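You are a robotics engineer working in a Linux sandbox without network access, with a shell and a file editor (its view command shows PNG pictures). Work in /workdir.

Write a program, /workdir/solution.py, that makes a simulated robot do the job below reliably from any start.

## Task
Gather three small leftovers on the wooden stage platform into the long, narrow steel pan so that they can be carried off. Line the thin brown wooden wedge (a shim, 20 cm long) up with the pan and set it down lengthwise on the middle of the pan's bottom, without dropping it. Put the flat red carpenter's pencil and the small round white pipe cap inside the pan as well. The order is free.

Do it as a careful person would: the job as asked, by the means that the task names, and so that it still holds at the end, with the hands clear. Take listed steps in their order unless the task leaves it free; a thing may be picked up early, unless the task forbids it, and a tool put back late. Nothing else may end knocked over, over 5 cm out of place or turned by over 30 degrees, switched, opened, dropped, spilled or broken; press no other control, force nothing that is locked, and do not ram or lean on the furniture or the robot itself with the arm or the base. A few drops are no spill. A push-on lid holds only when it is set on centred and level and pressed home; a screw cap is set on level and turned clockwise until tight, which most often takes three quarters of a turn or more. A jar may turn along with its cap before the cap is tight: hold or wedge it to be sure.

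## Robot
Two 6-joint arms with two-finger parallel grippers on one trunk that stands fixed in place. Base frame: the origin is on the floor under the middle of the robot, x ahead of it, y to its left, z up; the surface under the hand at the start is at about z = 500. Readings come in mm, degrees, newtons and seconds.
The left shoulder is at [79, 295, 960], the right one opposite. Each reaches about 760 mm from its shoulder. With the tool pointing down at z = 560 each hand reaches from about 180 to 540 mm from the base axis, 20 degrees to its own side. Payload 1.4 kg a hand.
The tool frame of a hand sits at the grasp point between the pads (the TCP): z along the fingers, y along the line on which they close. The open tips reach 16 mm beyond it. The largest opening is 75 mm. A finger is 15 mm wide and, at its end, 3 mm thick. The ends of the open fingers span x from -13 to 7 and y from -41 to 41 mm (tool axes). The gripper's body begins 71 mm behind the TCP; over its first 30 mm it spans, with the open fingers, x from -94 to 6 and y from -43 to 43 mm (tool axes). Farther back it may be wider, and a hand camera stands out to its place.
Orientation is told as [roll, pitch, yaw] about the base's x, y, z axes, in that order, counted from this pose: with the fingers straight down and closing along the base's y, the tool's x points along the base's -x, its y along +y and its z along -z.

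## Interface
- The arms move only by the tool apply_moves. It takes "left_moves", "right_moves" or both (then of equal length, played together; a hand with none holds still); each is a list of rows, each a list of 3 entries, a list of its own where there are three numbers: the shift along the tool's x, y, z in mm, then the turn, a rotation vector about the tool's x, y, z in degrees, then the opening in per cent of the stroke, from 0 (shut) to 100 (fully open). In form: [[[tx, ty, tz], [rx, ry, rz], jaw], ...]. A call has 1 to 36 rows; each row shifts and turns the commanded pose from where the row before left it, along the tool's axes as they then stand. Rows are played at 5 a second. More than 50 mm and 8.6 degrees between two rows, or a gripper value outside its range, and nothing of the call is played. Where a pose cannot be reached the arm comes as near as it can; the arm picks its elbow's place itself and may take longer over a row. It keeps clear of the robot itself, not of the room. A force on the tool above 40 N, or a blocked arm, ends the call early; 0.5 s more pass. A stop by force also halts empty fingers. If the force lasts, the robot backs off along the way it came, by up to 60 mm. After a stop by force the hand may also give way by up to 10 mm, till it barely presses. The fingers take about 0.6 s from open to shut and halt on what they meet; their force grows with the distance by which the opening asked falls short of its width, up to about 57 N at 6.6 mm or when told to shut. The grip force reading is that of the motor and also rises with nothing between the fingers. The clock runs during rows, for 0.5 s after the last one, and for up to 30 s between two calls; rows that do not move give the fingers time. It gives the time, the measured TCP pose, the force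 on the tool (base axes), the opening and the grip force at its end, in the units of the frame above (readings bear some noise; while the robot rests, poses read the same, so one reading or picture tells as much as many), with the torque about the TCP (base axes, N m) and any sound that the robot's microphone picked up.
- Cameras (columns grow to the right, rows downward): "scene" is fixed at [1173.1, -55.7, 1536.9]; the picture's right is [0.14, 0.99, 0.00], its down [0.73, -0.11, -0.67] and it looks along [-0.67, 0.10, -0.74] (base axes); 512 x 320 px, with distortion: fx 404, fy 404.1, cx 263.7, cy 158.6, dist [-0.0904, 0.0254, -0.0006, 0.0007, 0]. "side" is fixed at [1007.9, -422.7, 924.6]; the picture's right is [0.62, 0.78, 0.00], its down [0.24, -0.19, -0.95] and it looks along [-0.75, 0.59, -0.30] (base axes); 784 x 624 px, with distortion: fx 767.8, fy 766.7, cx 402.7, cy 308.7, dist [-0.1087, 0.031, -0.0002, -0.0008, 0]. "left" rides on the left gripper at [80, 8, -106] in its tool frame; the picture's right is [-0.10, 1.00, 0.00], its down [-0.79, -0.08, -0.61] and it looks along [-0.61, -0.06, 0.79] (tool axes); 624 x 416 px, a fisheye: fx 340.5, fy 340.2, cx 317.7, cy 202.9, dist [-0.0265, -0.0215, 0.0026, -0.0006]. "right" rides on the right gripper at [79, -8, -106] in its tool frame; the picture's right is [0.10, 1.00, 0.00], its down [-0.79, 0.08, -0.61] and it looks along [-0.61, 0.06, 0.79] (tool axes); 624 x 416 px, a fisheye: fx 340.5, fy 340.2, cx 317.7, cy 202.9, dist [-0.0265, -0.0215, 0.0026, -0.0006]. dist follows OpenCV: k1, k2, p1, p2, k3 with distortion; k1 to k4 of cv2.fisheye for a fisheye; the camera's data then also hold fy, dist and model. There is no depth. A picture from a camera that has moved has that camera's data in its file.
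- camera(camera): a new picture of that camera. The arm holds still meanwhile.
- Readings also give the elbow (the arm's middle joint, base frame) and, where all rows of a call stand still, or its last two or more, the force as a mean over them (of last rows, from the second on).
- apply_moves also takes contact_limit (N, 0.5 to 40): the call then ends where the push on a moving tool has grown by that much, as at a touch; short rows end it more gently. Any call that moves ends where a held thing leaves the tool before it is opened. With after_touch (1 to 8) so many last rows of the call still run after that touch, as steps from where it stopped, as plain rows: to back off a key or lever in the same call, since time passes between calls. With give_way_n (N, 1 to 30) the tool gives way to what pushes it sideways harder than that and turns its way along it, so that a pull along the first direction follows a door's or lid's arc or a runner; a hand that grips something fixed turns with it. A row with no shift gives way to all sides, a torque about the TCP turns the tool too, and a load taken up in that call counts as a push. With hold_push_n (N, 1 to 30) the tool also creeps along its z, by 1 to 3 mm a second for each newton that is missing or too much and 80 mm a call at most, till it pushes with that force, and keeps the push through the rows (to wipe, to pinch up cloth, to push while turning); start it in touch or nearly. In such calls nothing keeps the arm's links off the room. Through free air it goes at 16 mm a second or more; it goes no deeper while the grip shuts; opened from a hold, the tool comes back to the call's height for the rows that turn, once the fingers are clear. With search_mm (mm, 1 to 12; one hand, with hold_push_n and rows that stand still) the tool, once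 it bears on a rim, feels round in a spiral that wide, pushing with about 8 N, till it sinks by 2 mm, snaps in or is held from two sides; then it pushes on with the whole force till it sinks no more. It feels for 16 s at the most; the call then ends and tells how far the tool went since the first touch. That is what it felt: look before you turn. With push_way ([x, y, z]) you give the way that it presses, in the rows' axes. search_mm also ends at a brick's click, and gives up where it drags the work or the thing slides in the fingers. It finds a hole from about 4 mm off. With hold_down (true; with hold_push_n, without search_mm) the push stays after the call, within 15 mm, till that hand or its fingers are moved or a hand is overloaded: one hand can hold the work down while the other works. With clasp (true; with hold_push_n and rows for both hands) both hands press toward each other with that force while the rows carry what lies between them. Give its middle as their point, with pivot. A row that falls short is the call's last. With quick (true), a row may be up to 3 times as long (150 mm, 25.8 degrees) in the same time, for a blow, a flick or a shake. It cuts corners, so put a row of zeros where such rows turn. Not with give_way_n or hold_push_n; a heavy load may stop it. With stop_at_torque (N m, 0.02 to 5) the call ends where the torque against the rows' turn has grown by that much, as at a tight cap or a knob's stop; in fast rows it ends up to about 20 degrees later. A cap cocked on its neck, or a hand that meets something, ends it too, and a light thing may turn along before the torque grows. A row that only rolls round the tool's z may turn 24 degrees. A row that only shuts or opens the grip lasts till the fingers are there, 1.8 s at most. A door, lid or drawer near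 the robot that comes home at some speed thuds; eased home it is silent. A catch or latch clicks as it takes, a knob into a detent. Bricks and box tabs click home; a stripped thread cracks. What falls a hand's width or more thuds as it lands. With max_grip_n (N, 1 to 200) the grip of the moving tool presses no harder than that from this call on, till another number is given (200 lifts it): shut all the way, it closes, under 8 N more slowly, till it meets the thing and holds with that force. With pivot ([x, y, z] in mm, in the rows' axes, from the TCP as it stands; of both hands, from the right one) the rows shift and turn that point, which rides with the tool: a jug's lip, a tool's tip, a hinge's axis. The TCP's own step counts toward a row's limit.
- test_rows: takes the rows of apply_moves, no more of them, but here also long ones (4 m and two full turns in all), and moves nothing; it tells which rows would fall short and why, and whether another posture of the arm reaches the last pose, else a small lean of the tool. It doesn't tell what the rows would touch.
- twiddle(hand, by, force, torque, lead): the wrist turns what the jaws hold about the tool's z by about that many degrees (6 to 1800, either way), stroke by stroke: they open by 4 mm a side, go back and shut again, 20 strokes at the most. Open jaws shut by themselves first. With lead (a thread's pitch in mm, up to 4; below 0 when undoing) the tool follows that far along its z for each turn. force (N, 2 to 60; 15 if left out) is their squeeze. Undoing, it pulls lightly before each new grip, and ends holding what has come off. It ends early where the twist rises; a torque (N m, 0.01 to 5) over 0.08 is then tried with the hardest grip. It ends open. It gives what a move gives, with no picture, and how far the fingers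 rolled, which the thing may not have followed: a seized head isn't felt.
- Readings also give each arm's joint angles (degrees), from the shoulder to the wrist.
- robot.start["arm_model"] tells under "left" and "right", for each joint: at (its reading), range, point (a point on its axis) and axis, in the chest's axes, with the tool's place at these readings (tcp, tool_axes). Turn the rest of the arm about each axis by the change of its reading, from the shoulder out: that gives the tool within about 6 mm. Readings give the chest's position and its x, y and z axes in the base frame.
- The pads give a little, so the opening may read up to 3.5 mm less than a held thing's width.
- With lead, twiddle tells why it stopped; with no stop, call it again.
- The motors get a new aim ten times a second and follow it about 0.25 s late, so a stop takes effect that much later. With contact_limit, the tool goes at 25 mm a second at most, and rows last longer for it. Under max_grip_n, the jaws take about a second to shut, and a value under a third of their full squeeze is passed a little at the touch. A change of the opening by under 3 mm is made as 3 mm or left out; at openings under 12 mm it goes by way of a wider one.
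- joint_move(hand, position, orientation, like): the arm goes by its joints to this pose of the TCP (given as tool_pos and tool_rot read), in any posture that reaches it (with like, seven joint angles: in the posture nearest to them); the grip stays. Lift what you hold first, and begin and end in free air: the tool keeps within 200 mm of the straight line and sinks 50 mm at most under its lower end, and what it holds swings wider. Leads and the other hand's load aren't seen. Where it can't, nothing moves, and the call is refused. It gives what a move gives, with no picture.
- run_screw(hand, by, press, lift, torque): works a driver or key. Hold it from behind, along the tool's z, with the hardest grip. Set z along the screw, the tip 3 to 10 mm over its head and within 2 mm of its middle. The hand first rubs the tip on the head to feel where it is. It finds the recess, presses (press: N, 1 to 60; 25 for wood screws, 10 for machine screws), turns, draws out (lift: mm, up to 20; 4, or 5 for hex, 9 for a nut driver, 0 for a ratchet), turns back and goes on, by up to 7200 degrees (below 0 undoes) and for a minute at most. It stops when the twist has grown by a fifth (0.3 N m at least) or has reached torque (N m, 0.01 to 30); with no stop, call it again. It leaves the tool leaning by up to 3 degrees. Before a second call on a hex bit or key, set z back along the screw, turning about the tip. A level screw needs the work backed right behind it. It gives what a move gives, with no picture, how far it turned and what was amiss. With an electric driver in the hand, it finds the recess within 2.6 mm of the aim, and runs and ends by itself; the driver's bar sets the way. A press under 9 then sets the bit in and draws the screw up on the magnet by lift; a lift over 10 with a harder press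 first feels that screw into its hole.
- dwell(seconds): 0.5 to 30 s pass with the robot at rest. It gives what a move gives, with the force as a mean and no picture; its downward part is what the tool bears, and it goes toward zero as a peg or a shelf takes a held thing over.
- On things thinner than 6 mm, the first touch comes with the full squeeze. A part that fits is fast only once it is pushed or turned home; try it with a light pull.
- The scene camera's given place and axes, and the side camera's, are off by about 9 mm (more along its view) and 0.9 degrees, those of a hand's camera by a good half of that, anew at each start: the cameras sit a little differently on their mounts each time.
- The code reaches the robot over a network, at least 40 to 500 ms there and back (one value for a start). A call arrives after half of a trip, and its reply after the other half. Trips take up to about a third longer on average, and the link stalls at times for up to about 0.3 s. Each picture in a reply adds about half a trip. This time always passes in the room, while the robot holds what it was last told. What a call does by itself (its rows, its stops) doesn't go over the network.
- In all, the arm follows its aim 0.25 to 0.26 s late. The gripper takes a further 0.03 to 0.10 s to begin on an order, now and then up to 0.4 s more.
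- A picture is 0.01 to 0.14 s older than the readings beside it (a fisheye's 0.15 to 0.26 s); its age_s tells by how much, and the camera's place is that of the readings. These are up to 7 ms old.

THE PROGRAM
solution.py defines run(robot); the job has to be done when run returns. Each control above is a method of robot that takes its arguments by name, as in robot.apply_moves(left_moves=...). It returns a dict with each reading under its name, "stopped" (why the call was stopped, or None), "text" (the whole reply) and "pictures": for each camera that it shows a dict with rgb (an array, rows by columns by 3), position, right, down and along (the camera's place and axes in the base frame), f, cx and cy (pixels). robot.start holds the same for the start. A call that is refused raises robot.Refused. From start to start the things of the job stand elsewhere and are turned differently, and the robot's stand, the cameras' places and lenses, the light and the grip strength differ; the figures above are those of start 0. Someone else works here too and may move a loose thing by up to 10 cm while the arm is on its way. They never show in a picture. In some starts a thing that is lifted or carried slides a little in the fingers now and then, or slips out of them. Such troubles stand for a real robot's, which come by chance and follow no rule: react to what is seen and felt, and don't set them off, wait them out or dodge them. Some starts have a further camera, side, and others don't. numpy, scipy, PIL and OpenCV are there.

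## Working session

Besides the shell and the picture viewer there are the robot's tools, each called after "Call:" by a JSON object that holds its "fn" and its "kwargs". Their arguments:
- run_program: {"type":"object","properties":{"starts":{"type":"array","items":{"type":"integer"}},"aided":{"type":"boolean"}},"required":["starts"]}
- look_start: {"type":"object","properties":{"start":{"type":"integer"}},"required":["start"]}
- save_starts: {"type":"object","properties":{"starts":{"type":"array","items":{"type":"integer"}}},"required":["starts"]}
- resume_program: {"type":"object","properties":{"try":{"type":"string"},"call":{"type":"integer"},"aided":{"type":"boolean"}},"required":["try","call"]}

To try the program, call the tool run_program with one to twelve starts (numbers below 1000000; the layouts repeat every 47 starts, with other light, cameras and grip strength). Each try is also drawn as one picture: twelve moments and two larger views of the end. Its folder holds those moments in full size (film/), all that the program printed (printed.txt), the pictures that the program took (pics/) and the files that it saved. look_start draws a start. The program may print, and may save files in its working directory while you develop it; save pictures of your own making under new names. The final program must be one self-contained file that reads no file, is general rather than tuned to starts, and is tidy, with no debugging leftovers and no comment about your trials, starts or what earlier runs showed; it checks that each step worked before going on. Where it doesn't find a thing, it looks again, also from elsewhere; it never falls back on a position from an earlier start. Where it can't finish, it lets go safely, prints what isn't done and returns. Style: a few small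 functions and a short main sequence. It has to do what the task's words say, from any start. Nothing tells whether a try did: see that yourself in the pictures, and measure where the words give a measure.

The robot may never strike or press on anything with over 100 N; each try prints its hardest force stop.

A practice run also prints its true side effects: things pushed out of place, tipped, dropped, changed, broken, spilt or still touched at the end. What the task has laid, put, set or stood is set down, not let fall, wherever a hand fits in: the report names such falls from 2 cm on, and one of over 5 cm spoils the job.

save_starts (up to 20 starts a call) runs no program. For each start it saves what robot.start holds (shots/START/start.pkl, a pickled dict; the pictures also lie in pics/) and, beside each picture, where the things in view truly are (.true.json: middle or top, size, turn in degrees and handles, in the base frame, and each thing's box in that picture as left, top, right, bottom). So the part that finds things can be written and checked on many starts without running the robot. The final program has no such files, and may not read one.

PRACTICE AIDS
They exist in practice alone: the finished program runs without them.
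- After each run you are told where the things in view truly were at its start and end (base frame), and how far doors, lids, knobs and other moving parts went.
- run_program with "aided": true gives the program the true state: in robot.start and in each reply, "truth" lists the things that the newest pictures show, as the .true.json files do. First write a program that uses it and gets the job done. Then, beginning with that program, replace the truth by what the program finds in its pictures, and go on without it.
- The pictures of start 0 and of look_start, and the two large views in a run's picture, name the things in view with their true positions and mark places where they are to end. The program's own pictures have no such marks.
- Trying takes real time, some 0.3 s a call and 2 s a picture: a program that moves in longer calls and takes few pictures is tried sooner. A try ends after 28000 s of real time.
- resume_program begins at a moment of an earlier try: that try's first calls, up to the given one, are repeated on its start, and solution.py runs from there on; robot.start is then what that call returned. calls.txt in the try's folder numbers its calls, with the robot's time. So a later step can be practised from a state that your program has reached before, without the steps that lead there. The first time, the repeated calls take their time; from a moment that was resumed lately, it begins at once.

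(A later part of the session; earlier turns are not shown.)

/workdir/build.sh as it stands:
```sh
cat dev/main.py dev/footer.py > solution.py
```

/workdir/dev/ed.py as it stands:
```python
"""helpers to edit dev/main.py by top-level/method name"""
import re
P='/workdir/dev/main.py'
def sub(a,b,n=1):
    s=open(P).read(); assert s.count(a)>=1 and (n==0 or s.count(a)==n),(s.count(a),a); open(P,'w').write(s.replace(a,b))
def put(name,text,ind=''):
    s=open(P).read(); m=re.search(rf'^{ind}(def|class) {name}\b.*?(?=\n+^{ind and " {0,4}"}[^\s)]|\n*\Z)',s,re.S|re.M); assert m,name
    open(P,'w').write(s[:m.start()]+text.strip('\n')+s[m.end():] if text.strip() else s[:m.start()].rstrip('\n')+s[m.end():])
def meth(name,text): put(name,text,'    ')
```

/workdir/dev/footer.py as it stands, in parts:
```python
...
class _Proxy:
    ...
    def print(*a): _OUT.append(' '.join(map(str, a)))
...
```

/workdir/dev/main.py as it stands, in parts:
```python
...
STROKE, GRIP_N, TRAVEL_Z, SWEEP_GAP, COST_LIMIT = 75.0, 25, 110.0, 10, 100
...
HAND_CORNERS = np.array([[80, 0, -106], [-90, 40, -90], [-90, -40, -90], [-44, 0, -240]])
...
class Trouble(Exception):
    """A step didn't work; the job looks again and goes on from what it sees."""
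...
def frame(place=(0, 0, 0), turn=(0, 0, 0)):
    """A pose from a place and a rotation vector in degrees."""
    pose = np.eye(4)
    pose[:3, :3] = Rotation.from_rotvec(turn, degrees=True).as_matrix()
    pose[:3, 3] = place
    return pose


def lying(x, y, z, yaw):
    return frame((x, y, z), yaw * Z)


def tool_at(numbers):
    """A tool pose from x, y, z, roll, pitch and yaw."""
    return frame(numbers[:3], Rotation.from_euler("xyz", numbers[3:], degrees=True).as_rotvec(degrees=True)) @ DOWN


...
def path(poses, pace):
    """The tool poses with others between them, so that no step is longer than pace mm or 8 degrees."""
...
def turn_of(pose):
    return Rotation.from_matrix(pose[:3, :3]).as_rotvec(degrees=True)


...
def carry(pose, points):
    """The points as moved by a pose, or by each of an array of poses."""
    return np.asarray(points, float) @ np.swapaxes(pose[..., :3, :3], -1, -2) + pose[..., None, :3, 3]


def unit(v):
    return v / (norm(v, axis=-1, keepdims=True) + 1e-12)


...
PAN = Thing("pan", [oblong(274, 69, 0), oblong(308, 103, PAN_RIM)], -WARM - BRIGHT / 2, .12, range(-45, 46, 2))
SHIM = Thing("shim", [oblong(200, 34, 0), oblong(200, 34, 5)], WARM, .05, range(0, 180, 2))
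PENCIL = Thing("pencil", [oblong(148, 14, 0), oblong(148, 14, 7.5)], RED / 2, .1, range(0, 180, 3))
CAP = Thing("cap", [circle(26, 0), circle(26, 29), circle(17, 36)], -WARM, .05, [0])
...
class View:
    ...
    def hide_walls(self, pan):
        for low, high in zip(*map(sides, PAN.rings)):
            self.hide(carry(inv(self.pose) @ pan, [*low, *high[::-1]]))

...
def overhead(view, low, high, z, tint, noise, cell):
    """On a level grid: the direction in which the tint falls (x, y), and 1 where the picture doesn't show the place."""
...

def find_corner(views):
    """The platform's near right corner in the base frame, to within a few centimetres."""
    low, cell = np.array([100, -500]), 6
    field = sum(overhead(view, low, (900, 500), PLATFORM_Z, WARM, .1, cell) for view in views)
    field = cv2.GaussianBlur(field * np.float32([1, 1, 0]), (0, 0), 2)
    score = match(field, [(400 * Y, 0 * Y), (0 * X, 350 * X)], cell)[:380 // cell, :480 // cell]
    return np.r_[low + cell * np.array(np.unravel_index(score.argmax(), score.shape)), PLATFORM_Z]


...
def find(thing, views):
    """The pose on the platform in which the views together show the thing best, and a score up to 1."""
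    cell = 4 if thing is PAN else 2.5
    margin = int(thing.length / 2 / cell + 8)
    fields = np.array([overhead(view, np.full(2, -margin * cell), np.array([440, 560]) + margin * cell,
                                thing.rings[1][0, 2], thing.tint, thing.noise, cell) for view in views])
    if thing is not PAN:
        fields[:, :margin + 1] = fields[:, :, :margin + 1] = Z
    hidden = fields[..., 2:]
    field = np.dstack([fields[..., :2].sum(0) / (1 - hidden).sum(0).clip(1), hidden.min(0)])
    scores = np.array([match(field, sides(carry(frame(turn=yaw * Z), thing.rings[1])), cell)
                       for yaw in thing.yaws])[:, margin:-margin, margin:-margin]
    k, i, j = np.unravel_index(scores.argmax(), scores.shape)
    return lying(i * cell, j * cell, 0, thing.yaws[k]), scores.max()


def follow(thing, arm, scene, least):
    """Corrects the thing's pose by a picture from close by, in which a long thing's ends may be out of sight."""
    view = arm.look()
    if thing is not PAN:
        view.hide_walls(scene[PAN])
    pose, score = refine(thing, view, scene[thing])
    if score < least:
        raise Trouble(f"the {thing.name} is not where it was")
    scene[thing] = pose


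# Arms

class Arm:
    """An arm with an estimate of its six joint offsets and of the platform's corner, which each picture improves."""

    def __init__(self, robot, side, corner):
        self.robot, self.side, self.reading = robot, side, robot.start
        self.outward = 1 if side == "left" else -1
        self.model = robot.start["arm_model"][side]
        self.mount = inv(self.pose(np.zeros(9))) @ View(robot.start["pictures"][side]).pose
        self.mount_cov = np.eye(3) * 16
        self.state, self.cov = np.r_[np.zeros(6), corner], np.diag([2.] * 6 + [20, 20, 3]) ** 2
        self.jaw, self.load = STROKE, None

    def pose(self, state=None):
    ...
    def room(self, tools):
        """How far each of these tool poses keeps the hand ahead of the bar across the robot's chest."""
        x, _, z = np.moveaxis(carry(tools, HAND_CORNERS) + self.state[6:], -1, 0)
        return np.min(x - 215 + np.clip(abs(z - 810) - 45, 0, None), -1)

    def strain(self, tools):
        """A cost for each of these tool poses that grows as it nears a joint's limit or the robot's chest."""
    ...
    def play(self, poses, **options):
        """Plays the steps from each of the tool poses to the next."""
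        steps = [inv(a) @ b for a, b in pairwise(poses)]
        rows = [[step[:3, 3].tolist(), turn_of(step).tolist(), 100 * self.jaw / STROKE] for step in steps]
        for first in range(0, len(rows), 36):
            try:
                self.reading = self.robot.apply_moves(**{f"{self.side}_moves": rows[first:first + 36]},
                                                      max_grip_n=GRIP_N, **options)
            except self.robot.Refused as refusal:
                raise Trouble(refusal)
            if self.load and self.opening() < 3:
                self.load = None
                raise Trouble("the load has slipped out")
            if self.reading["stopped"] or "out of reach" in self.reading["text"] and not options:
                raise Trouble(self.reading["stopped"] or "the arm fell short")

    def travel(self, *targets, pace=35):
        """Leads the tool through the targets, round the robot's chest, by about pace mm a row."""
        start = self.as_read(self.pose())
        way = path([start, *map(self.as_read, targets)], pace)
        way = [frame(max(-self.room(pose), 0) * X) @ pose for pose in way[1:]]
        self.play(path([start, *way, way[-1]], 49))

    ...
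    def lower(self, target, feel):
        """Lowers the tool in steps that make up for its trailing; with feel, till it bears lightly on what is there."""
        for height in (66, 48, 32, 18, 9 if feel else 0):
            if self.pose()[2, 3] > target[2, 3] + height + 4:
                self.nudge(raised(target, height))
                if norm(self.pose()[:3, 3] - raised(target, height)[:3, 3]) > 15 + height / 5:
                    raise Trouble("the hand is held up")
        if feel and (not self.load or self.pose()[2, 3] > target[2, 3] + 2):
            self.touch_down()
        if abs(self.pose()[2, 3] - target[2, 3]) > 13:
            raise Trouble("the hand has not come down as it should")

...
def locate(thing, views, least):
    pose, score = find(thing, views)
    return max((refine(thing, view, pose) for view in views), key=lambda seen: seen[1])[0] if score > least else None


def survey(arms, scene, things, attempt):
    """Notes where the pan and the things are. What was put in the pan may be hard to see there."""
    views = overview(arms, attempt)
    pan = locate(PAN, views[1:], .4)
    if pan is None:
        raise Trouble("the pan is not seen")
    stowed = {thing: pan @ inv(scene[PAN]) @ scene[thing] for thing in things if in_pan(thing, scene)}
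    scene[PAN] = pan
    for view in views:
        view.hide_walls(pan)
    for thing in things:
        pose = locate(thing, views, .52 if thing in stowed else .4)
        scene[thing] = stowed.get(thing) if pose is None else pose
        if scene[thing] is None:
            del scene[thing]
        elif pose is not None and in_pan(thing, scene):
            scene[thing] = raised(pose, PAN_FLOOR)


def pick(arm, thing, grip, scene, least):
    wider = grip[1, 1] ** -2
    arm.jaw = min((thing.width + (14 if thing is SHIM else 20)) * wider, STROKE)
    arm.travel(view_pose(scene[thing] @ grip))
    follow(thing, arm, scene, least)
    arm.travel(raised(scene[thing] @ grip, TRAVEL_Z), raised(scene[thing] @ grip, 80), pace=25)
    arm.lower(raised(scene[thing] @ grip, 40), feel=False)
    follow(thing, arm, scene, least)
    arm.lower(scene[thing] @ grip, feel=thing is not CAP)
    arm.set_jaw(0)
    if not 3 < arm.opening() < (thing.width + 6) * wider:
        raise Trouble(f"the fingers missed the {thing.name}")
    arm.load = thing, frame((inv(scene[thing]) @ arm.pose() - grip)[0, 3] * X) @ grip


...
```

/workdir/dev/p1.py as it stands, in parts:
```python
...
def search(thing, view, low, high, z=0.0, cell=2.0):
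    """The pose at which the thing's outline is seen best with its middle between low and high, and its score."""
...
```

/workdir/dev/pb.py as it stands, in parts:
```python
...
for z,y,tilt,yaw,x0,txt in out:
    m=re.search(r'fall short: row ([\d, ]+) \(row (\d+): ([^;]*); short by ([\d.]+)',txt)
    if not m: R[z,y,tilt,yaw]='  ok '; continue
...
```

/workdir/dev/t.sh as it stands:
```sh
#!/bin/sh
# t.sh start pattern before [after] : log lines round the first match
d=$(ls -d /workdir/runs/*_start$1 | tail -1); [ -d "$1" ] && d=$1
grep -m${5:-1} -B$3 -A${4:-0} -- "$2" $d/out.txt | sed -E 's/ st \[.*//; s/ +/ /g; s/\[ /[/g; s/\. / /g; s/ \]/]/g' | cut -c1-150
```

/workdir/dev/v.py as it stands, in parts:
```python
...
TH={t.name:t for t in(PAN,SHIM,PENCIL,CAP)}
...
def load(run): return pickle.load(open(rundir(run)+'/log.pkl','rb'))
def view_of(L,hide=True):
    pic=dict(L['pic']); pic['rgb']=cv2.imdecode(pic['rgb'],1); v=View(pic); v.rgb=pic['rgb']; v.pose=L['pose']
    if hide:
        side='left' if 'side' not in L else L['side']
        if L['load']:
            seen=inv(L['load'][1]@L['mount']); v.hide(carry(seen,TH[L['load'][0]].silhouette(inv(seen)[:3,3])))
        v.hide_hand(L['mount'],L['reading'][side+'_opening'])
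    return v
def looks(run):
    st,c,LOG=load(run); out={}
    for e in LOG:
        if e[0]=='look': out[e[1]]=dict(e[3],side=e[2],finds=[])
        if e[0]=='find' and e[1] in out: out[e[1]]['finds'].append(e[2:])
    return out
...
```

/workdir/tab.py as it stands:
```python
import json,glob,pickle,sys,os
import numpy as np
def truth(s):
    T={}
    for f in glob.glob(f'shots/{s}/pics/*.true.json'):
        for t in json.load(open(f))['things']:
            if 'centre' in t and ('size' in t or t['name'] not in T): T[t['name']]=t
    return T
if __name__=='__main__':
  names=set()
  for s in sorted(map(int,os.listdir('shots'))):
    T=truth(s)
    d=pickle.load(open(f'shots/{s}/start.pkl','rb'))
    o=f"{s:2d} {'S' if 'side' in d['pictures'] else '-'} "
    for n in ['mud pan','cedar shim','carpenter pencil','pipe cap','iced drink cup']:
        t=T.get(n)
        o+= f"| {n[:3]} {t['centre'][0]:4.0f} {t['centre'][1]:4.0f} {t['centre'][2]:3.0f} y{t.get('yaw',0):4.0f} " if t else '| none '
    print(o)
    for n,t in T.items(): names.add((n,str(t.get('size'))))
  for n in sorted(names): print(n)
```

```bash
cd /workdir; cat > dev/e3.py <<'E'
"""error chain of the shim"""
import sys,glob,re
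for d in sorted(glob.glob(sys.argv[1])):
    L=open(d+'/out.txt').read().split('\n'); o=''
    f=lambda s:' '.join(f'{float(x):5.1f}' for x in s.split())
    on=False
    for l in L:
        m=re.search(r'find shim.*err \[([^\]]*)\]',l)
        if m: sv=f(m[1])
        if l.startswith('PLAN'):
            on=l.startswith('PLAN shim') and l.endswith('via []')
            if on: o=f'{d[7:8]+d[14:]:4s} t{re.search(r"tool .([^]]*)",l)[1].split()[4][:3]:3s} sv {sv}'
        if on:
            m=re.search(r'follow (shim|pan).*err \[([^\]]*)\]',l)
            if m: o+=f' |{m[1][0]} {f(m[2])}'
            m=re.search(r'held shim true-est \[([^\]]*)\]',l)
            if m: o+=f' |h {f(m[1])}'
            m=re.search(r'low feel miss \[([^\]]*)\]',l)
            if m and '|p' in o: o+=f' |m {f(m[1])}'
            m=re.search(r'shim seen \[([^\]]*)\].*true \[([^\]]*)\]',l)
            if m: print(o,'| seen',f(m[1]),'true',f(m[2])[:11]); on=False
E
python dev/e3.py 'runs/01[56]_*'
```

```text
516  t-20 sv  -1.3  -0.4 |s  -3.8  -0.3 |s  -1.5  -1.6 |p  -0.0  -1.3 |m   1.1  -0.7   2.5 | seen   5.2   2.1 true  -5.0  -3.0
521  t-10 sv   2.8   1.9 |s   5.4   0.1 |s   6.9   0.2 |p   1.3   2.5 |m   3.2  -1.1   2.9 | seen  -2.0   0.5 true  -1.9   1.1
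522  t-5. sv   2.0  -2.5 |s   3.8   0.0 |s   3.9  -0.2 |p   1.1  -2.6 |m   3.5  -1.0  -0.1 | seen   4.3  -2.4 true  -6.0   1.9
525  t-5. sv   0.2   3.7 |s  -1.3   1.2 |s   7.9   1.5 |p  -0.0  -2.1 |m   5.2  -1.4   1.9 | seen  -2.2  -0.9 true   2.0   1.0
54   t-10 sv   1.5  -4.6 |s   1.8  -1.4 |s   3.2  -2.6 |p   1.1   3.7 |m   3.3  -1.2   3.5 | seen   8.5  -1.1 true   9.2  -0.4
616  t-20 sv  -1.3  -0.4 |s  -2.9  -2.8 |s  -1.4  -3.6 |h   2.9   1.4   1.0 |p  -0.2   1.2 |m  -0.8   0.3   0.4 | seen   3.2   1.8 true  -3.0  -2.0
625  t-15 sv   0.2   3.7 |s  -1.9   1.4 |s   8.3   0.8 |h  -5.7  -2.5  -2.2 |p  -0.2  -2.6 |m   5.9  -1.5   3.6 | seen  -0.1  -1.9 true   0.0   1.0
626  t-5. sv   5.0   2.2 |s   6.1  -0.2 |s   5.8  -0.1 |h   3.2  -7.8  -2.6 |p   0.4  -7.8 |m   1.6  -0.6   4.8 | seen   3.1   0.5 true  -4.1   0.4
627  t-15 sv   1.1   1.5 |s   0.4   1.2 |s   2.5   1.2 |h   3.5  -1.8  -3.4 |p  -1.5  -1.6 |m   4.6  -0.8   5.8 | seen   6.6   0.3 true  -8.0   0.0
628  t-10 sv   1.8  -2.5 |s   1.9  -1.5 |s   2.4  -1.0 |h   3.4  -3.3  -1.7 |p  -1.5  -2.5 |m   0.3  -0.7   2.9 | seen   4.2  -0.3 true  -4.1  -0.1
629  t-15 sv   1.2   0.1 |s  -1.5  -0.6 |s  10.3  -0.3 |h  -8.0  -1.6  -1.9 |p  -1.6  -1.2 |m   2.0  -1.2   3.8 | seen  -4.9   0.2 true   5.0   0.0
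630  t-20 sv   1.7  -0.4 |s   2.7   0.6 |s   3.3   0.4 |h   3.1   1.0  -1.5 |p   0.8  -0.4 |m   1.5  -0.7   2.2 | seen   5.5  -0.9 true   6.1   0.2
631  t-20 sv   1.5  -3.6 |s   1.8  -2.5 |s   3.1  -1.8 |h   3.1  -3.0  -1.1 |p   1.1  -3.1 |m   0.5   0.1   3.8 | seen   2.5   0.3 true  -2.2   0.6
632  t-5. sv  -0.6   1.4 |s   4.4   1.2 |s -42.2   2.4 |h  40.1  -5.3  -1.6 |p   1.7   3.7 |m  -3.0  -0.1   6.9 | seen  35.9   1.5 true  37.1   1.1
632  t-5. sv  -2.1   3.6 |s  -2.0   2.4 |s  -2.0   2.4 |h   1.2  -2.8  -1.5 |p   0.8   1.4 |m   1.3  -1.3   3.7 | seen   3.6  -3.0 true   2.8  -3.2
633  t-15 sv  -1.2  -0.5 |s   5.9   1.6 |s   7.3   2.1 |h  -5.5  -2.0  -2.4 |p  -1.2  -2.2 |m   5.7  -1.1   2.0 | seen   2.8   1.4 true  -2.0   0.0
634  t-5. sv   4.2   0.1 |s   4.3   1.0 |s   5.3   0.9 |h  -4.7  -1.8  -2.1 |p  -1.3  -1.7 |m  -0.3   0.9   3.3 | seen  -1.9   1.0 true   4.0  -1.0
635  t-20 sv   2.7  -0.3 |s   2.9  -1.8 |s   3.2  -1.3 |h   5.7  -2.3  -1.8 |p   0.3  -2.6 |m   2.9  -0.3   3.9 | seen   9.3  -0.3 true  -9.2   0.1
```

```bash
cd /workdir; cat > dev/e4.py <<'E'
"""find() on the close looks"""
import sys,glob; sys.path[:0]=['dev','.']
from v import *
from multiprocessing import Pool
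np.set_printoptions(precision=1,suppress=True,linewidth=200)
def one(d):
    out=[]
    for n,L in looks(d).items():
        z=(L['pose']@inv(L['mount']))[2,3]
        if z<150 and not L['load'] and L['finds'] and L['finds'][0][0] in('shim','pencil'):
            name,(E,),P,sc,T=L['finds'][0]; th=TH[name]; v=view_of(L); v.hide_walls(lying(*L['truth']['pan'][:2,3],0,turn_of(L['truth']['pan'])[2]))
            if th is PENCIL: T=T@frame(-10*X)
            F,s=find(th,[v]); e=inv(T)@F; out.append((d[7:8]+d[14:],n,name,round(z),round(float(sc),2),(inv(T)@P)[:2,3],round(float(s),2),e[:2,3]))
    return out
if __name__=='__main__':
    with Pool(2) as p: R=sum(p.map(one,sorted(glob.glob('runs/01[456]_start*'))),[])
    pickle.dump(R,open('/tmp/e4.pkl','wb'))
    for name in('shim','pencil'):
      for lo,hi in((0,80),(80,150)):
        A=[r for r in R if r[2]==name and lo<r[3]<=hi]; bad=[r for r in A if norm(r[7])>20]
        print(name,lo,len(A),len(bad),'follow scores',np.sort([r[4] for r in A if norm(r[5])<20])[:8].tolist())
        for r in bad[:12]: print('   ',*r)
E
time OMP_NUM_THREADS=1 OPENBLAS_NUM_THREADS=1 python dev/e4.py
```

```text
shim 0 27 4 follow scores [0.0, 0.45, 0.5, 0.51, 0.57, 0.59, 0.59, 0.6]
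    41 47 shim 59 0.74 [-1.5 -2.2] 0.55 [21.4 -2.4]
    533 16 shim 53 0.0 [ 6.9 -1.4] 0.2 [ 171.1 -258. ]
    632 58 shim 60 0.82 [-2.   2.4] 0.51 [20.4  2.4]
    633 17 shim 57 0.71 [10.9 -0.3] 0.53 [  20.1 -174.7]
shim 80 28 3 follow scores [0.52, 0.52, 0.52, 0.53, 0.53, 0.55, 0.56, 0.57]
    516 12 shim 131 0.59 [-3.8 -0.3] 0.4 [-23.7   0.7]
    533 12 shim 135 0.52 [ 6.9 -1.4] 0.42 [115.3  -3.3]
    533 28 shim 134 0.52 [ 5.9 -1.4] 0.37 [112.9  -2.8]
pencil 0 50 0 follow scores [0.0, 0.0, 0.0, 0.68, 0.69, 0.69, 0.69, 0.7]
pencil 80 50 1 follow scores [0.67, 0.68, 0.68, 0.68, 0.68, 0.68, 0.69, 0.7]
    516 200 pencil 118 0.73 [6.8 1.6] 0.42 [24.   1.5]
real	1m34.753s
user	2m38.735s
sys	0m2.072s
```

```bash
cd /workdir; cat dev/main.py > solution.py; cat >> solution.py <<'E'

def run(robot):
    import pickle
    out=[]
    for side,sg in (('right',-1),('left',1)):
        arm=Arm(robot,side,np.zeros(3))
        arm.travel(tool_at([430,200*sg,700,0,0,0])); here=arm.pose()
        for y,yaw,tilt,z in product((-300,-200,-100,0,100) if sg<0 else (200,50,-100),(-120,-90,-60,-30,0,30,60,90,120) if sg<0 else (-120,-90,-45,0,45,90),(0,20,40,50) if sg<0 else (5,25,45),(516,630,700) if sg<0 else (516,630)):
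            if abs(yaw+sg*np.degrees(np.arctan2(300-sg*y,300)))>105: continue
            xs=list(range(400,170,-10))
            P=[here]+[tool_at([x,y,z,0,-tilt,yaw]) for x in xs]
            rows=[[(inv(a)@b)[:3,3].tolist(),turn_of(inv(a)@b).tolist(),100] for a,b in pairwise(P)]
            r=robot.test_rows(**{side+'_moves':rows})
            out.append((side,y,yaw,tilt,z,xs,r['text']))
        arm.travel(tool_at([330,340*sg,850,0,0,0]))
    pickle.dump(out,open('probe.pkl','wb')); print(len(out)); print(out[10][-1][:600])
E
```

```text
(no output)
```

Call:
{"fn": "run_program", "kwargs": {"starts": [0], "aided": true}}

```text
start 0: the program ran to its end; ended at 94 s after 502 calls; force stops 0; side effects: none; picture: runs/017_start0/film.png
truly, at the start (base frame, mm): cedar shim middle [495.0, 29.0, 504.0], turned 6.0 degrees; mud pan top [480.0, 180.0, 504.0], turned 180.0 degrees; carpenter pencil middle [363.0, -109.0, 504.0], turned -121.0 degrees; mud pan middle [480.0, 180.0, 539.0], turned 180.0 degrees; pipe cap middle [511.0, -70.0, 518.0], turned -171.0 degrees; drink cup lid middle [400.0, 350.0, 663.0], turned 160.0 degrees; iced drink cup middle [400.0, 350.0, 580.0], turned 160.0 degrees; baseboard offcut middle [680.0, 200.0, 506.0], turned 177.0 degrees
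truly, at the end (base frame, mm): cedar shim middle [495.0, 29.0, 504.0], turned 6.0 degrees; mud pan top [480.0, 180.0, 504.0], turned 180.0 degrees; carpenter pencil middle [363.0, -109.0, 504.0], turned -121.0 degrees; mud pan middle [480.0, 180.0, 539.0], turned 180.0 degrees; pipe cap middle [511.0, -70.0, 518.0], turned -171.0 degrees; drink cup lid middle [400.0, 350.0, 663.0], turned 160.0 degrees; iced drink cup middle [400.0, 350.0, 580.0], turned 160.0 degrees; nail box middle [410.0, 550.0, 535.0], turned -163.0 degrees
498
right hand would fall short: row 9, 10, 11, 12, 13, 14, 15, 16, 17, 18, 19, 20, 21, 22, 23 (row 9: joint 6 at its end (1 is at the shoulder); short by 12.0 mm and 0.0 degrees; no clear posture reaches the last pose from here; it does with the tool turned by [21.0, 14.0, -16.0] degrees about the base axes)
```

```bash
cd /workdir; cat > dev/pr.py <<'E'
import sys,pickle,re,types,warnings; sys.path[:0]=['dev','.']; warnings.simplefilter('ignore')
from db import *
from collections import Counter
R=pickle.load(open('runs/017_start0/probe.pkl','rb')); d=pickle.load(open('shots/0/start.pkl','rb'))
arms={s:Arm(types.SimpleNamespace(start=d),s,np.zeros(3)) for s in('left','right')}
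D=[]
for side,y,yaw,tilt,z,xs,text in R:
    m=re.search(r'row (\d+): ([^;]*);',text); first=int(m[1]) if m else None; why=m[2] if m else 'ok'
    D.append((side,y,yaw,tilt,z,xs[first-1] if first else 170,why,first))
if __name__=='__main__':
    print(Counter(x[6] for x in D if x[7]!=1), Counter(x[6] for x in D if x[7]==1))
    for side,y,yaw,tilt,z,x,why,first in D:
        if first!=1 and first:
            T=tool_at([x,y,z,0,-tilt,yaw]); a=arms[side]; s=a.strain(T); room=a.room(T)
            if s<30:
                w=carry(T,[[-44,0,-166.7]])[0]-[60,300*a.outward,0]; c=carry(T,HAND_CORNERS)[0]
                print(side[0],y,yaw,tilt,z,x,why[:22].replace('the arm would meet the','body'),f'str {s:.0f} room {room:.0f} wr {norm(w[:2]):.0f},{w[2]:.0f} cam',c.round())
E
python dev/pr.py | awk 'NR==1 || NR%2==0' | head -90
```

```text
Counter({"the arm would meet the robot's body": 332, 'ok': 50, 'joint 6 at its end (1 is at the shoulder)': 32, 'joint 4 at its end (1 is at the shoulder)': 18, 'joint 2 at its end (1 is at the shoulder)': 1}) Counter({'the arm would meet the other arm': 26, 'the arm is stretched': 18, "the arm can't take that pose from this posture": 12, 'joint 6 at its end (1 is at the shoulder)': 7, "the arm would meet the robot's body": 1, 'joint 2 at its end (1 is at the shoulder)': 1})
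r -300 -90 0 630 200 body str 6 room -10 wr 147,797 cam [ 200. -220.  736.]
r -300 -30 40 630 310 body str 6 room -9 wr 190,786 cam [ 198. -235.  660.]
r -300 -30 50 700 320 body str 0 room 3 wr 181,841 cam [ 205. -234.  707.]
r -300 0 50 700 350 body str 10 room 12 wr 191,841 cam [ 217. -300.  707.]
r -300 60 20 630 220 body str 0 room 0 wr 153,802 cam [ 164. -397.  702.]
r -300 90 50 516 340 joint 6 at its end (1  str 23 room 186 wr 297,657 cam [ 340. -433.  523.]
r -300 90 50 700 340 joint 6 at its end (1  str 23 room 85 wr 297,841 cam [ 340. -433.  707.]
r -200 0 50 700 340 body str 0 room 2 wr 206,841 cam [ 207. -200.  707.]
r -200 30 40 630 310 body str 8 room -9 wr 197,786 cam [ 198. -265.  660.]
r -200 60 20 630 230 body str 0 room 10 wr 184,802 cam [ 174. -297.  702.]
r -200 60 50 630 290 body str 2 room -3 wr 181,771 cam [ 224. -315.  637.]
r -200 90 0 630 200 body str 6 room -10 wr 201,797 cam [ 200. -280.  736.]
r -100 -60 20 630 210 body str 20 room -10 wr 257,802 cam [154.  -3. 702.]
r -100 60 20 630 230 body str 0 room 10 wr 247,802 cam [ 174. -197.  702.]
r -100 60 40 700 230 body str 13 room -14 wr 191,856 cam [ 165. -212.  730.]
r -100 60 50 700 290 body str 0 room 30 wr 213,841 cam [ 224. -215.  707.]
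r -100 90 0 630 200 body str 6 room -10 wr 281,797 cam [ 200. -180.  736.]
r -100 90 40 516 180 body str 4 room 2 wr 174,672 cam [ 180. -229.  546.]
r 0 -30 50 516 280 body str 5 room -9 wr 374,657 cam [165.  66. 523.]
r 0 0 50 516 300 body str 6 room -10 wr 331,657 cam [167.   0. 523.]
r 0 30 50 700 310 body str 3 room -7 wr 299,841 cam [195. -66. 707.]
r 0 60 20 630 220 body str 0 room 0 wr 324,802 cam [164. -97. 702.]
r 0 60 40 630 270 body str 2 room -5 wr 293,786 cam [ 205. -112.  660.]
r 0 60 50 516 240 body str 8 room 8 wr 250,657 cam [ 174. -115.  523.]
r 0 60 50 700 280 body str 0 room 20 wr 273,841 cam [ 214. -115.  707.]
r 0 90 0 630 200 body str 6 room -10 wr 371,797 cam [200. -80. 736.]
r 0 90 40 516 200 body str 0 room 22 wr 266,672 cam [ 200. -129.  546.]
r 0 90 50 630 240 body str 3 room -7 wr 270,771 cam [ 240. -133.  637.]
r 0 120 20 516 190 body str 0 room 4 wr 318,688 cam [246. -97. 588.]
r 100 30 40 516 270 body str 10 room -13 wr 392,672 cam [158.  35. 546.]
r 100 60 40 516 240 body str 0 room 2 wr 366,672 cam [175. -12. 546.]
r 100 60 40 700 230 body str 13 room -14 wr 362,856 cam [165. -12. 730.]
r 100 60 50 630 280 body str 10 room -13 wr 357,771 cam [214. -15. 637.]
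r 100 90 20 516 210 body str 0 room 3 wr 413,688 cam [210. -11. 588.]
r 100 90 50 516 200 body str 0 room 46 wr 332,657 cam [200. -33. 523.]
l 200 -45 25 630 250 body str 0 room 3 wr 186,800 cam [167. 283. 692.]
l 200 0 25 630 260 body str 2 room -5 wr 197,800 cam [143. 200. 692.]
l 50 -120 25 516 180 body str 0 room 9 wr 261,686 cam [239. 152. 578.]
l 50 -90 25 516 200 body str 0 room -2 wr 260,686 cam [200. 167. 578.]
l 50 -45 25 516 230 body str 19 room -16 wr 272,686 cam [147. 133. 578.]
l 50 -45 45 516 250 body str 21 room -15 wr 228,665 cam [157. 143. 534.]
l 50 0 5 516 180 body str 2 room -6 wr 291,686 cam [ 91.  50. 615.]
l -100 -90 45 516 200 body str 0 room 33 wr 343,665 cam [200.  32. 534.]
l -100 -45 25 630 240 body str 3 room -7 wr 410,800 cam [157. -17. 692.]
l -100 0 45 516 300 body str 2 room -5 wr 428,665 cam [ 168. -100.  534.]
```

```bash
cd /workdir; cat > dev/pr2.py <<'E'
import sys; sys.path[:0]=['dev','.']
from pr import *
def feats(a,T):
    wrist=carry(T,[[-44,0,-166.7]])[0]-[60,300*a.outward,960]; out,along=unit(wrist*[1,1,0]),T[:3,2]
    pitch=np.arctan2(out@along,along[2])%(2*np.pi); far,high=wrist@out-20-74*np.sin(pitch),wrist[2]-74*np.cos(pitch)
    j5=np.array([60,300*a.outward,960])+out*(far+20)+Z*high; c=carry(T,HAND_CORNERS)[0]
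    return dict(far=far,high=high,span=np.hypot(far,high),j5=j5,cam=c,camr=norm(c[:2]-[60,300*a.outward]),room=a.room(T),w=wrist+[60,300*a.outward,960])
B=[]
for side,y,yaw,tilt,z,x,why,first in D:
    if first and first!=1 and 'body' in why:
        f=feats(arms[side],tool_at([x,y,z,0,-tilt,yaw])); B.append(((side[0],y,yaw,tilt,z,x),f))
if __name__=='__main__':
    print(len(B),np.percentile([f['room'] for _,f in B],[0,10,25,50,75,90,100]))
    for k,f in sorted(B,key=lambda b:-b[1]['room'])[:32]: print(*k,f"room {f['room']:.0f} far {f['far']:.0f} span {f['span']:.0f} j5 {f['j5'].round()} w {f['w'].round()} cam {f['cam'].round()}")
E
python dev/pr2.py
```

```text
332 [-87.6 -50.7 -37.  -28.  -15.9   0.4  46. ]
r 100 90 50 516 200 room 46 far 257 span 361 j5 [177. -49. 707.] w [200.   1. 657.] cam [200. -33. 523.]
l -100 -90 45 516 200 room 33 far 273 span 364 j5 [180.  32. 720.] w [200. -13. 665.] cam [200.  32. 534.]
r -100 60 50 700 290 room 30 far 140 span 155 j5 [ 195. -215.  892.] w [ 240. -186.  841.] cam [ 224. -215.  707.]
r 0 90 50 516 180 room 26 far 161 span 298 j5 [ 153. -145.  709.] w [180. -99. 657.] cam [ 180. -133.  523.]
r 0 90 40 516 200 room 22 far 203 span 305 j5 [ 177. -110.  732.] w [200. -73. 672.] cam [ 200. -129.  546.]
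r 100 90 40 516 200 room 22 far 290 span 370 j5 [182. -15. 731.] w [200.  27. 672.] cam [200. -29. 546.]
r 0 60 50 700 280 room 20 far 197 span 209 j5 [ 195. -130.  889.] w [230. -86. 841.] cam [ 214. -115.  707.]
r 100 60 50 516 250 room 18 far 267 span 370 j5 [177. -38. 705.] w [200.  14. 657.] cam [184. -15. 523.]
r 0 0 0 516 180 room 18 far 322 span 381 j5 [224.  -0. 757.] w [224.   0. 683.] cam [100.   0. 622.]
r -200 30 50 700 330 room 13 far 115 span 135 j5 [ 190. -264.  889.] w [ 244. -250.  841.] cam [ 215. -266.  707.]
l 50 -90 45 516 180 room 13 far 136 span 274 j5 [153. 174. 723.] w [180. 137. 665.] cam [180. 182. 534.]
r -300 0 50 700 350 room 12 far 114 span 135 j5 [ 194. -300.  888.] w [ 251. -300.  841.] cam [ 217. -300.  707.]
r -200 60 20 630 230 room 10 far 142 span 167 j5 [ 203. -224.  872.] w [ 222. -214.  802.] cam [ 174. -297.  702.]
r -100 60 20 630 230 room 10 far 202 span 221 j5 [ 206. -132.  871.] w [ 222. -114.  802.] cam [ 174. -197.  702.]
r -200 60 50 700 270 room 10 far 99 span 115 j5 [ 179. -290.  902.] w [ 220. -286.  841.] cam [ 204. -315.  707.]
r 100 60 50 700 270 room 10 far 276 span 285 j5 [195. -37. 888.] w [220.  14. 841.] cam [204. -15. 707.]
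l 50 -120 25 516 180 room 9 far 225 span 302 j5 [187.  90. 758.] w [195.  76. 686.] cam [239. 152. 578.]
r 0 60 50 516 240 room 8 far 174 span 309 j5 [ 161. -135.  704.] w [190. -86. 657.] cam [ 174. -115.  523.]
l -100 -90 25 516 210 room 8 far 349 span 406 j5 [199. -42. 754.] w [210. -69. 686.] cam [210.  17. 578.]
r -100 60 50 630 300 room 7 far 148 span 203 j5 [ 204. -214.  822.] w [ 250. -186.  771.] cam [ 234. -215.  637.]
l -100 -45 45 516 270 room 5 far 299 span 384 j5 [188.   8. 719.] w [209. -39. 665.] cam [177.  -7. 534.]
r -100 60 40 630 280 room 5 far 163 span 200 j5 [ 207. -191.  845.] w [ 243. -164.  786.] cam [ 215. -212.  660.]
r -100 120 20 516 190 room 4 far 201 span 283 j5 [ 192. -122.  761.] w [ 198. -114.  688.] cam [ 246. -197.  588.]
r 0 120 20 516 190 room 4 far 283 span 346 j5 [191. -27. 760.] w [198. -14. 688.] cam [246. -97. 588.]
r 100 90 20 516 210 room 3 far 369 span 421 j5 [201.  62. 758.] w [210.  84. 688.] cam [210. -11. 588.]
r -300 -30 50 700 320 room 3 far 114 span 130 j5 [ 189. -263.  898.] w [ 234. -250.  841.] cam [ 205. -234.  707.]
r -100 30 50 700 320 room 3 far 154 span 169 j5 [ 191. -186.  889.] w [ 234. -150.  841.] cam [ 205. -166.  707.]
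l 200 -45 25 630 250 room 3 far 136 span 165 j5 [201. 234. 867.] w [228. 222. 800.] cam [167. 283. 692.]
r -200 0 50 700 340 room 2 far 133 span 149 j5 [ 194. -226.  892.] w [ 241. -200.  841.] cam [ 207. -200.  707.]
r -100 90 40 516 180 room 2 far 116 span 253 j5 [ 154. -201.  735.] w [ 180. -173.  672.] cam [ 180. -229.  546.]
r 0 60 40 516 240 room 2 far 209 span 312 j5 [ 179. -104.  729.] w [203. -64. 672.] cam [ 175. -112.  546.]
r 100 60 40 516 240 room 2 far 298 span 377 j5 [185.  -7. 729.] w [203.  36. 672.] cam [175. -12. 546.]
```

```bash
cd /workdir; cat > /tmp/p2.py <<'E'
import sys; sys.path.insert(0,'/workdir/dev')
from ed import *
sub('np.array([440, 560])','np.array([440, 460])')
sub('''        self.jaw, self.load = STROKE, None
''','''        self.jaw, self.load, self.shunned = STROKE, None, []
''')
meth('strain','''
    def wrist(self, tools):
        return carry(tools, [[-44, 0, -166.7]])[..., 0, :] + self.state[6:] - [60, 300 * self.outward, 960]

    def strain(self, tools):
        """A cost for each of these tool poses that grows near the arm's limits and where it has had trouble."""
        wrist = self.wrist(tools)
        out, along = unit(wrist * [1, 1, 0]), tools[..., :3, 2]
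        pitch = np.arctan2(np.sum(along * out, -1), along[..., 2]) % (2 * np.pi)
        far, high = np.sum(wrist * out, -1) - 20 - 74 * np.sin(pitch), wrist[..., 2] - 74 * np.cos(pitch)
        span, bearing = np.hypot(far, high), np.arctan2(far, high)
        upper_arm = bearing - np.arccos(np.clip((264 ** 2 + span ** 2 - 252 ** 2) / (2 * 264 * span), -1, 1))
        forearm = np.arctan2(far - 264 * np.sin(upper_arm), high - 264 * np.cos(upper_arm)) % (2 * np.pi)
        hinge = unit(np.cross(along, np.cross(Z, out)))
        roll = np.degrees(np.arccos(np.clip(-np.sum(hinge * tools[..., :3, 0], -1), -1, 1)))
        slack = [(507 - span) / 1.2, 88 - abs(np.degrees(pitch - forearm) - 13.8), 118 - roll,
                 self.room(tools) + 5, out[..., 0] * (far + 20) - 145]
        return (sum((np.clip(15 - s, 0, None) / 4) ** 2 + (3 * s.clip(None, 0)) ** 2 for s in slack)
                + sum(20 * np.exp(-(norm(wrist - place, axis=-1) / 50) ** 2) for place in self.shunned))

    def give_up(self, reason):
        self.shunned.append(self.wrist(self.pose()))
        raise Trouble(reason)
''')
sub('raise Trouble(refusal)','self.give_up(refusal)')
sub('raise Trouble(self.reading["stopped"] or "the arm fell short")','self.give_up(self.reading["stopped"] or "the arm fell short")')
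sub('raise Trouble("the hand is held up")','self.give_up("the hand is held up")')
sub('raise Trouble("the hand has not come down as it should")','self.give_up("the hand has not come down as it should")')
sub('''        raise Trouble(f"the {thing.name} is not where it was")
    scene[thing] = pose
''','''        raise Trouble(f"the {thing.name} is not where it was")
    scene[thing] = pose
    return view


def confirm(thing, arm, scene, least):
    """The last look before a grip. It sees a long thing's end too flatly to measure it, but tells if it has gone."""
    before = scene[thing]
    view = follow(thing, arm, scene, least)
    if thing is not CAP:
        step, shift = ((inv(before) @ pose)[:2, 3] for pose in (scene[thing], find(thing, [view])[0]))
        if abs(step[1]) > 10 or abs(shift[0]) > 30 and abs(shift[1]) < 15:
            raise Trouble(f"the {thing.name} has been moved")
        scene[thing] = scene[thing] @ frame(-step[0] * X)
''')
sub('''feel=False)
    follow(thing, arm, scene, least)''','''feel=False)
    confirm(thing, arm, scene, least)''')
sub('locate(PAN, views[1:], .4)','locate(PAN, views[1:], .3)')
sub('.52 if thing in stowed else .4','.52 if thing in stowed else .33')
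E
python /tmp/p2.py; cat > dev/e5.py <<'E'
"""true vs best false score in logged surveys"""
import sys,glob,inspect; sys.path[:0]=['dev','.']
from v import *
from multiprocessing import Pool
np.set_printoptions(precision=1,suppress=True,linewidth=200)
src=inspect.getsource(main.find).replace('def find','def allscores'); src=src[:src.index('    k, i, j')]+'    return scores,cell\n'; exec(src)
def surveys(d):
    st,c,LOG=load(d); K=looks(d); ns=sorted(K); out=[]
    for e in LOG:
        if e[0]=='found' and e[2]=='pan':
            i=ns.index(e[1]); 
            if not any(K[n]['load'] for n in ns[i-2:i+1]): out.append([K[n] for n in ns[i-2:i+1]])
    return out
def one(d):
    out=[]
    for k,Ls in enumerate(surveys(d)):
        if k not in (0,1) : continue
        V=[view_of(L) for L in Ls]; T=Ls[-1]['truth']; pan=lying(*T['pan'][:2,3],0,turn_of(T['pan'])[2])
        for th in (PAN,SHIM,CAP,PENCIL):
            if th is SHIM:
                for v in V: v.hide_walls(pan)
            S,cell=allscores(th,V[1:] if th is PAN else V); t=T[th.name]
            yaw=np.array(th.yaws)[:,None,None]; i,j=np.indices(S.shape[1:])*cell; dx=np.stack([i-t[0,3],j-t[1,3]],-1)@t[:2,:2]
            dy=abs((yaw-turn_of(t)[2]+90)%180-90)*(th is not CAP)
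            near=(abs(dx[...,0])<22)&(abs(dx[...,1])<12)&(dy<8); far=(abs(dx[...,0])>th.length*.6)|(abs(dx[...,1])>25)|(dy>20)
            f=np.unravel_index((S*far).argmax(),S.shape)
            out.append((th.name,d[7:8]+d[14:],k,round(float((S*near).max()),2),round(float(S[f]),2),(round(f[1]*cell),round(f[2]*cell),th.yaws[f[0]])))
    return out
if __name__=='__main__':
    with Pool(2) as p: R=sum(p.map(one,sum((sorted(glob.glob(a)) for a in sys.argv[1:]),[])),[])
    for name in TH:
        A=sorted([r for r in R if r[0]==name],key=lambda r:r[3]-r[4]); print(name,len(A),'max false',max(r[4] for r in A),'min true',min(r[3] for r in A)); [print('   ',*r[1:]) for r in A[:6]]
E
OMP_NUM_THREADS=1 OPENBLAS_NUM_THREADS=1 python dev/e5.py 'runs/01[456]_start*'; OMP_NUM_THREADS=1 OPENBLAS_NUM_THREADS=1 python dev/e1.py | grep -E "FAR|SWEEP|c[0-9][0-9]|,[0-9][0-9]| G"
```

```text
pan 44 max false 0.33 min true 0.41
    416 1 0.41 0.26 (416, 220, -15)
    525 1 0.48 0.31 (384, 216, -9)
    516 1 0.45 0.27 (416, 220, -15)
    634 1 0.46 0.28 (384, 208, -7)
    616 1 0.48 0.28 (428, 216, -17)
    630 1 0.48 0.28 (384, 212, -9)
shim 44 max false 0.47 min true 0.45
    44 0 0.45 0.44 (438, 330, 90)
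    54 0 0.46 0.44 (435, 330, 92)
    632 1 0.5 0.45 (435, 330, 92)
    632 0 0.5 0.4 (435, 328, 90)
    626 0 0.55 0.44 (435, 332, 92)
    616 0 0.58 0.44 (435, 325, 92)
pencil 44 max false 0.33 min true 0.45
    626 0 0.56 0.32 (320, 2, 144)
    626 1 0.56 0.32 (322, 8, 150)
    416 0 0.47 0.22 (138, 32, 141)
    629 1 0.45 0.2 (95, 435, 0)
    631 0 0.57 0.31 (0, 125, 27)
    516 0 0.48 0.22 (138, 32, 141)
cap 44 max false 0.4 min true 0.65
    626 1 0.67 0.37 (375, 35, 0)
    521 1 0.65 0.32 (372, 182, 0)
    47 1 0.68 0.35 (370, 182, 0)
    626 0 0.65 0.31 (372, 182, 0)
    47 0 0.65 0.3 (372, 338, 0)
    629 0 0.74 0.38 (375, 38, 0)
16 p117 | shi L(t20 u-40 y3>0 c14,4 G3,6) | cap pen: R(t-0 u0 y-30>90 c0,0) pen: SWEEP [350.8 256. ]+[-53.6  45. ] c22 from [309.3 139.8  29.6  -0.  -45.   50. ] R(t45 u-60 y90>90 c0,0) R(t55 u-10 y29>50 c6,2) R(t20 u0 y50>90 c0,0) | pen L(t15 u0 y-90>0 c0,0) 8
18 p161 | shi L(t10 u0 y22>2 c0,2) | cap L(t30 u0 y-41>82 c0,5) | pen L(t44 u-60 y-76>20 c13,0) L(t20 u0 y30>2 c0,0) 1
22 p123 | shi L(t5 u0 y-129>-1 c1,2) | cap pen: R(t5 u0 y-13>60 c0,0) pen: SWEEP [313.8 206. ]+[-61.1  72.8] c15 from [267.8 111.3  28.9  -0.  -50.   40. ] R(t50 u-40 y60>60 c2,2) L(t45 u0 y-23>-50 c0,0) L(t20 u0 y-50>79 c0,2) | pen R(t-0 u0 y60>120 c0,0) L(t15 u0 y-60>-1 c0,0) 8
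24 p177 | shi L(t25 u-40 y4>0 c21,5 G1,6) | cap R(t20 u0 y48>20 c0,0) L(t20 u-5 y20>70 c0,3) | pen R(t-0 u0 y24>60 c0,0) L(t15 u0 y-120>0 c0,0) 2
25 p177 | shi L(t15 u0 y22>0 c0,3) | cap pen: R(t20 u0 y16>60 c0,0) pen: SWEEP [320.8 236. ]+[-22.5  39. ] c17 from [241.7 140.7  28.9   0.  -50.   30. ] R(t50 u-60 y60>60 c2,2) L(t50 u-10 y-8>30 c3,0) L(t20 u0 y30>80 c0,1) | pen R(t5 u0 y60>120 c0,0) L(t20 u0 y-60>0 c0,0) 7
33 p177 | shi FAR skew L c0 [212.3 224.5  14.6   0.  -45.  -38. ] L(t30 u-20 y-78>0 c14,0) L(t15 u-20 y0>0 c0,3) | cap pen: R(t-0 u0 y-17>60 c0,0) pen: SWEEP [320.8 247. ]+[-28.9  34.5] c23 from [259.4 139.4  28.9  -0.  -50.   40. ] R(t50 u-60 y60>60 c2,2) L(t55 u-10 y-7>40 c9,3) L(t20 u0 y-40>80 c0,3) | pen R(t-0 u0 y60>90 c0,0) L(t25 u0 y-90>0 c0,0) 6
34 p125 | shi L(t5 u20 y-2>0 c10,2 G4,7) | cap L(t45 u0 y-10>-120 c0,0) R(t30 u0 y70>90 c0,0) | pen L(t30 u0 y-84>0 c0,0) 1
```

```bash
cd /workdir; python - <<'E'
import sys; sys.path.insert(0,'/workdir/dev')
from ed import *
sub('''    fields = np.array([overhead(view, np.full(2, -margin * cell), np.array([440, 460]) + margin * cell,
                                thing.rings[1][0, 2], thing.tint, thing.noise, cell) for view in views])''',
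'''    low, high = np.full(2, -margin * cell), np.array([450 - thing.length / 2, 460]) + margin * cell
    fields = np.array([overhead(view, low, high, thing.rings[1][0, 2], thing.tint, thing.noise, cell) for view in views])''')
E
OMP_NUM_THREADS=1 OPENBLAS_NUM_THREADS=1 python dev/e5.py 'runs/01[456]_start*' | grep -A4 -E "^shim"; sh build.sh
```

```text
shim 44 max false 0.43 min true 0.45
    44 0 0.45 0.33 (298, 458, 90)
    632 0 0.5 0.38 (298, 458, 90)
    632 1 0.5 0.37 (242, 102, 94)
    54 0 0.46 0.32 (110, 102, 94)
```

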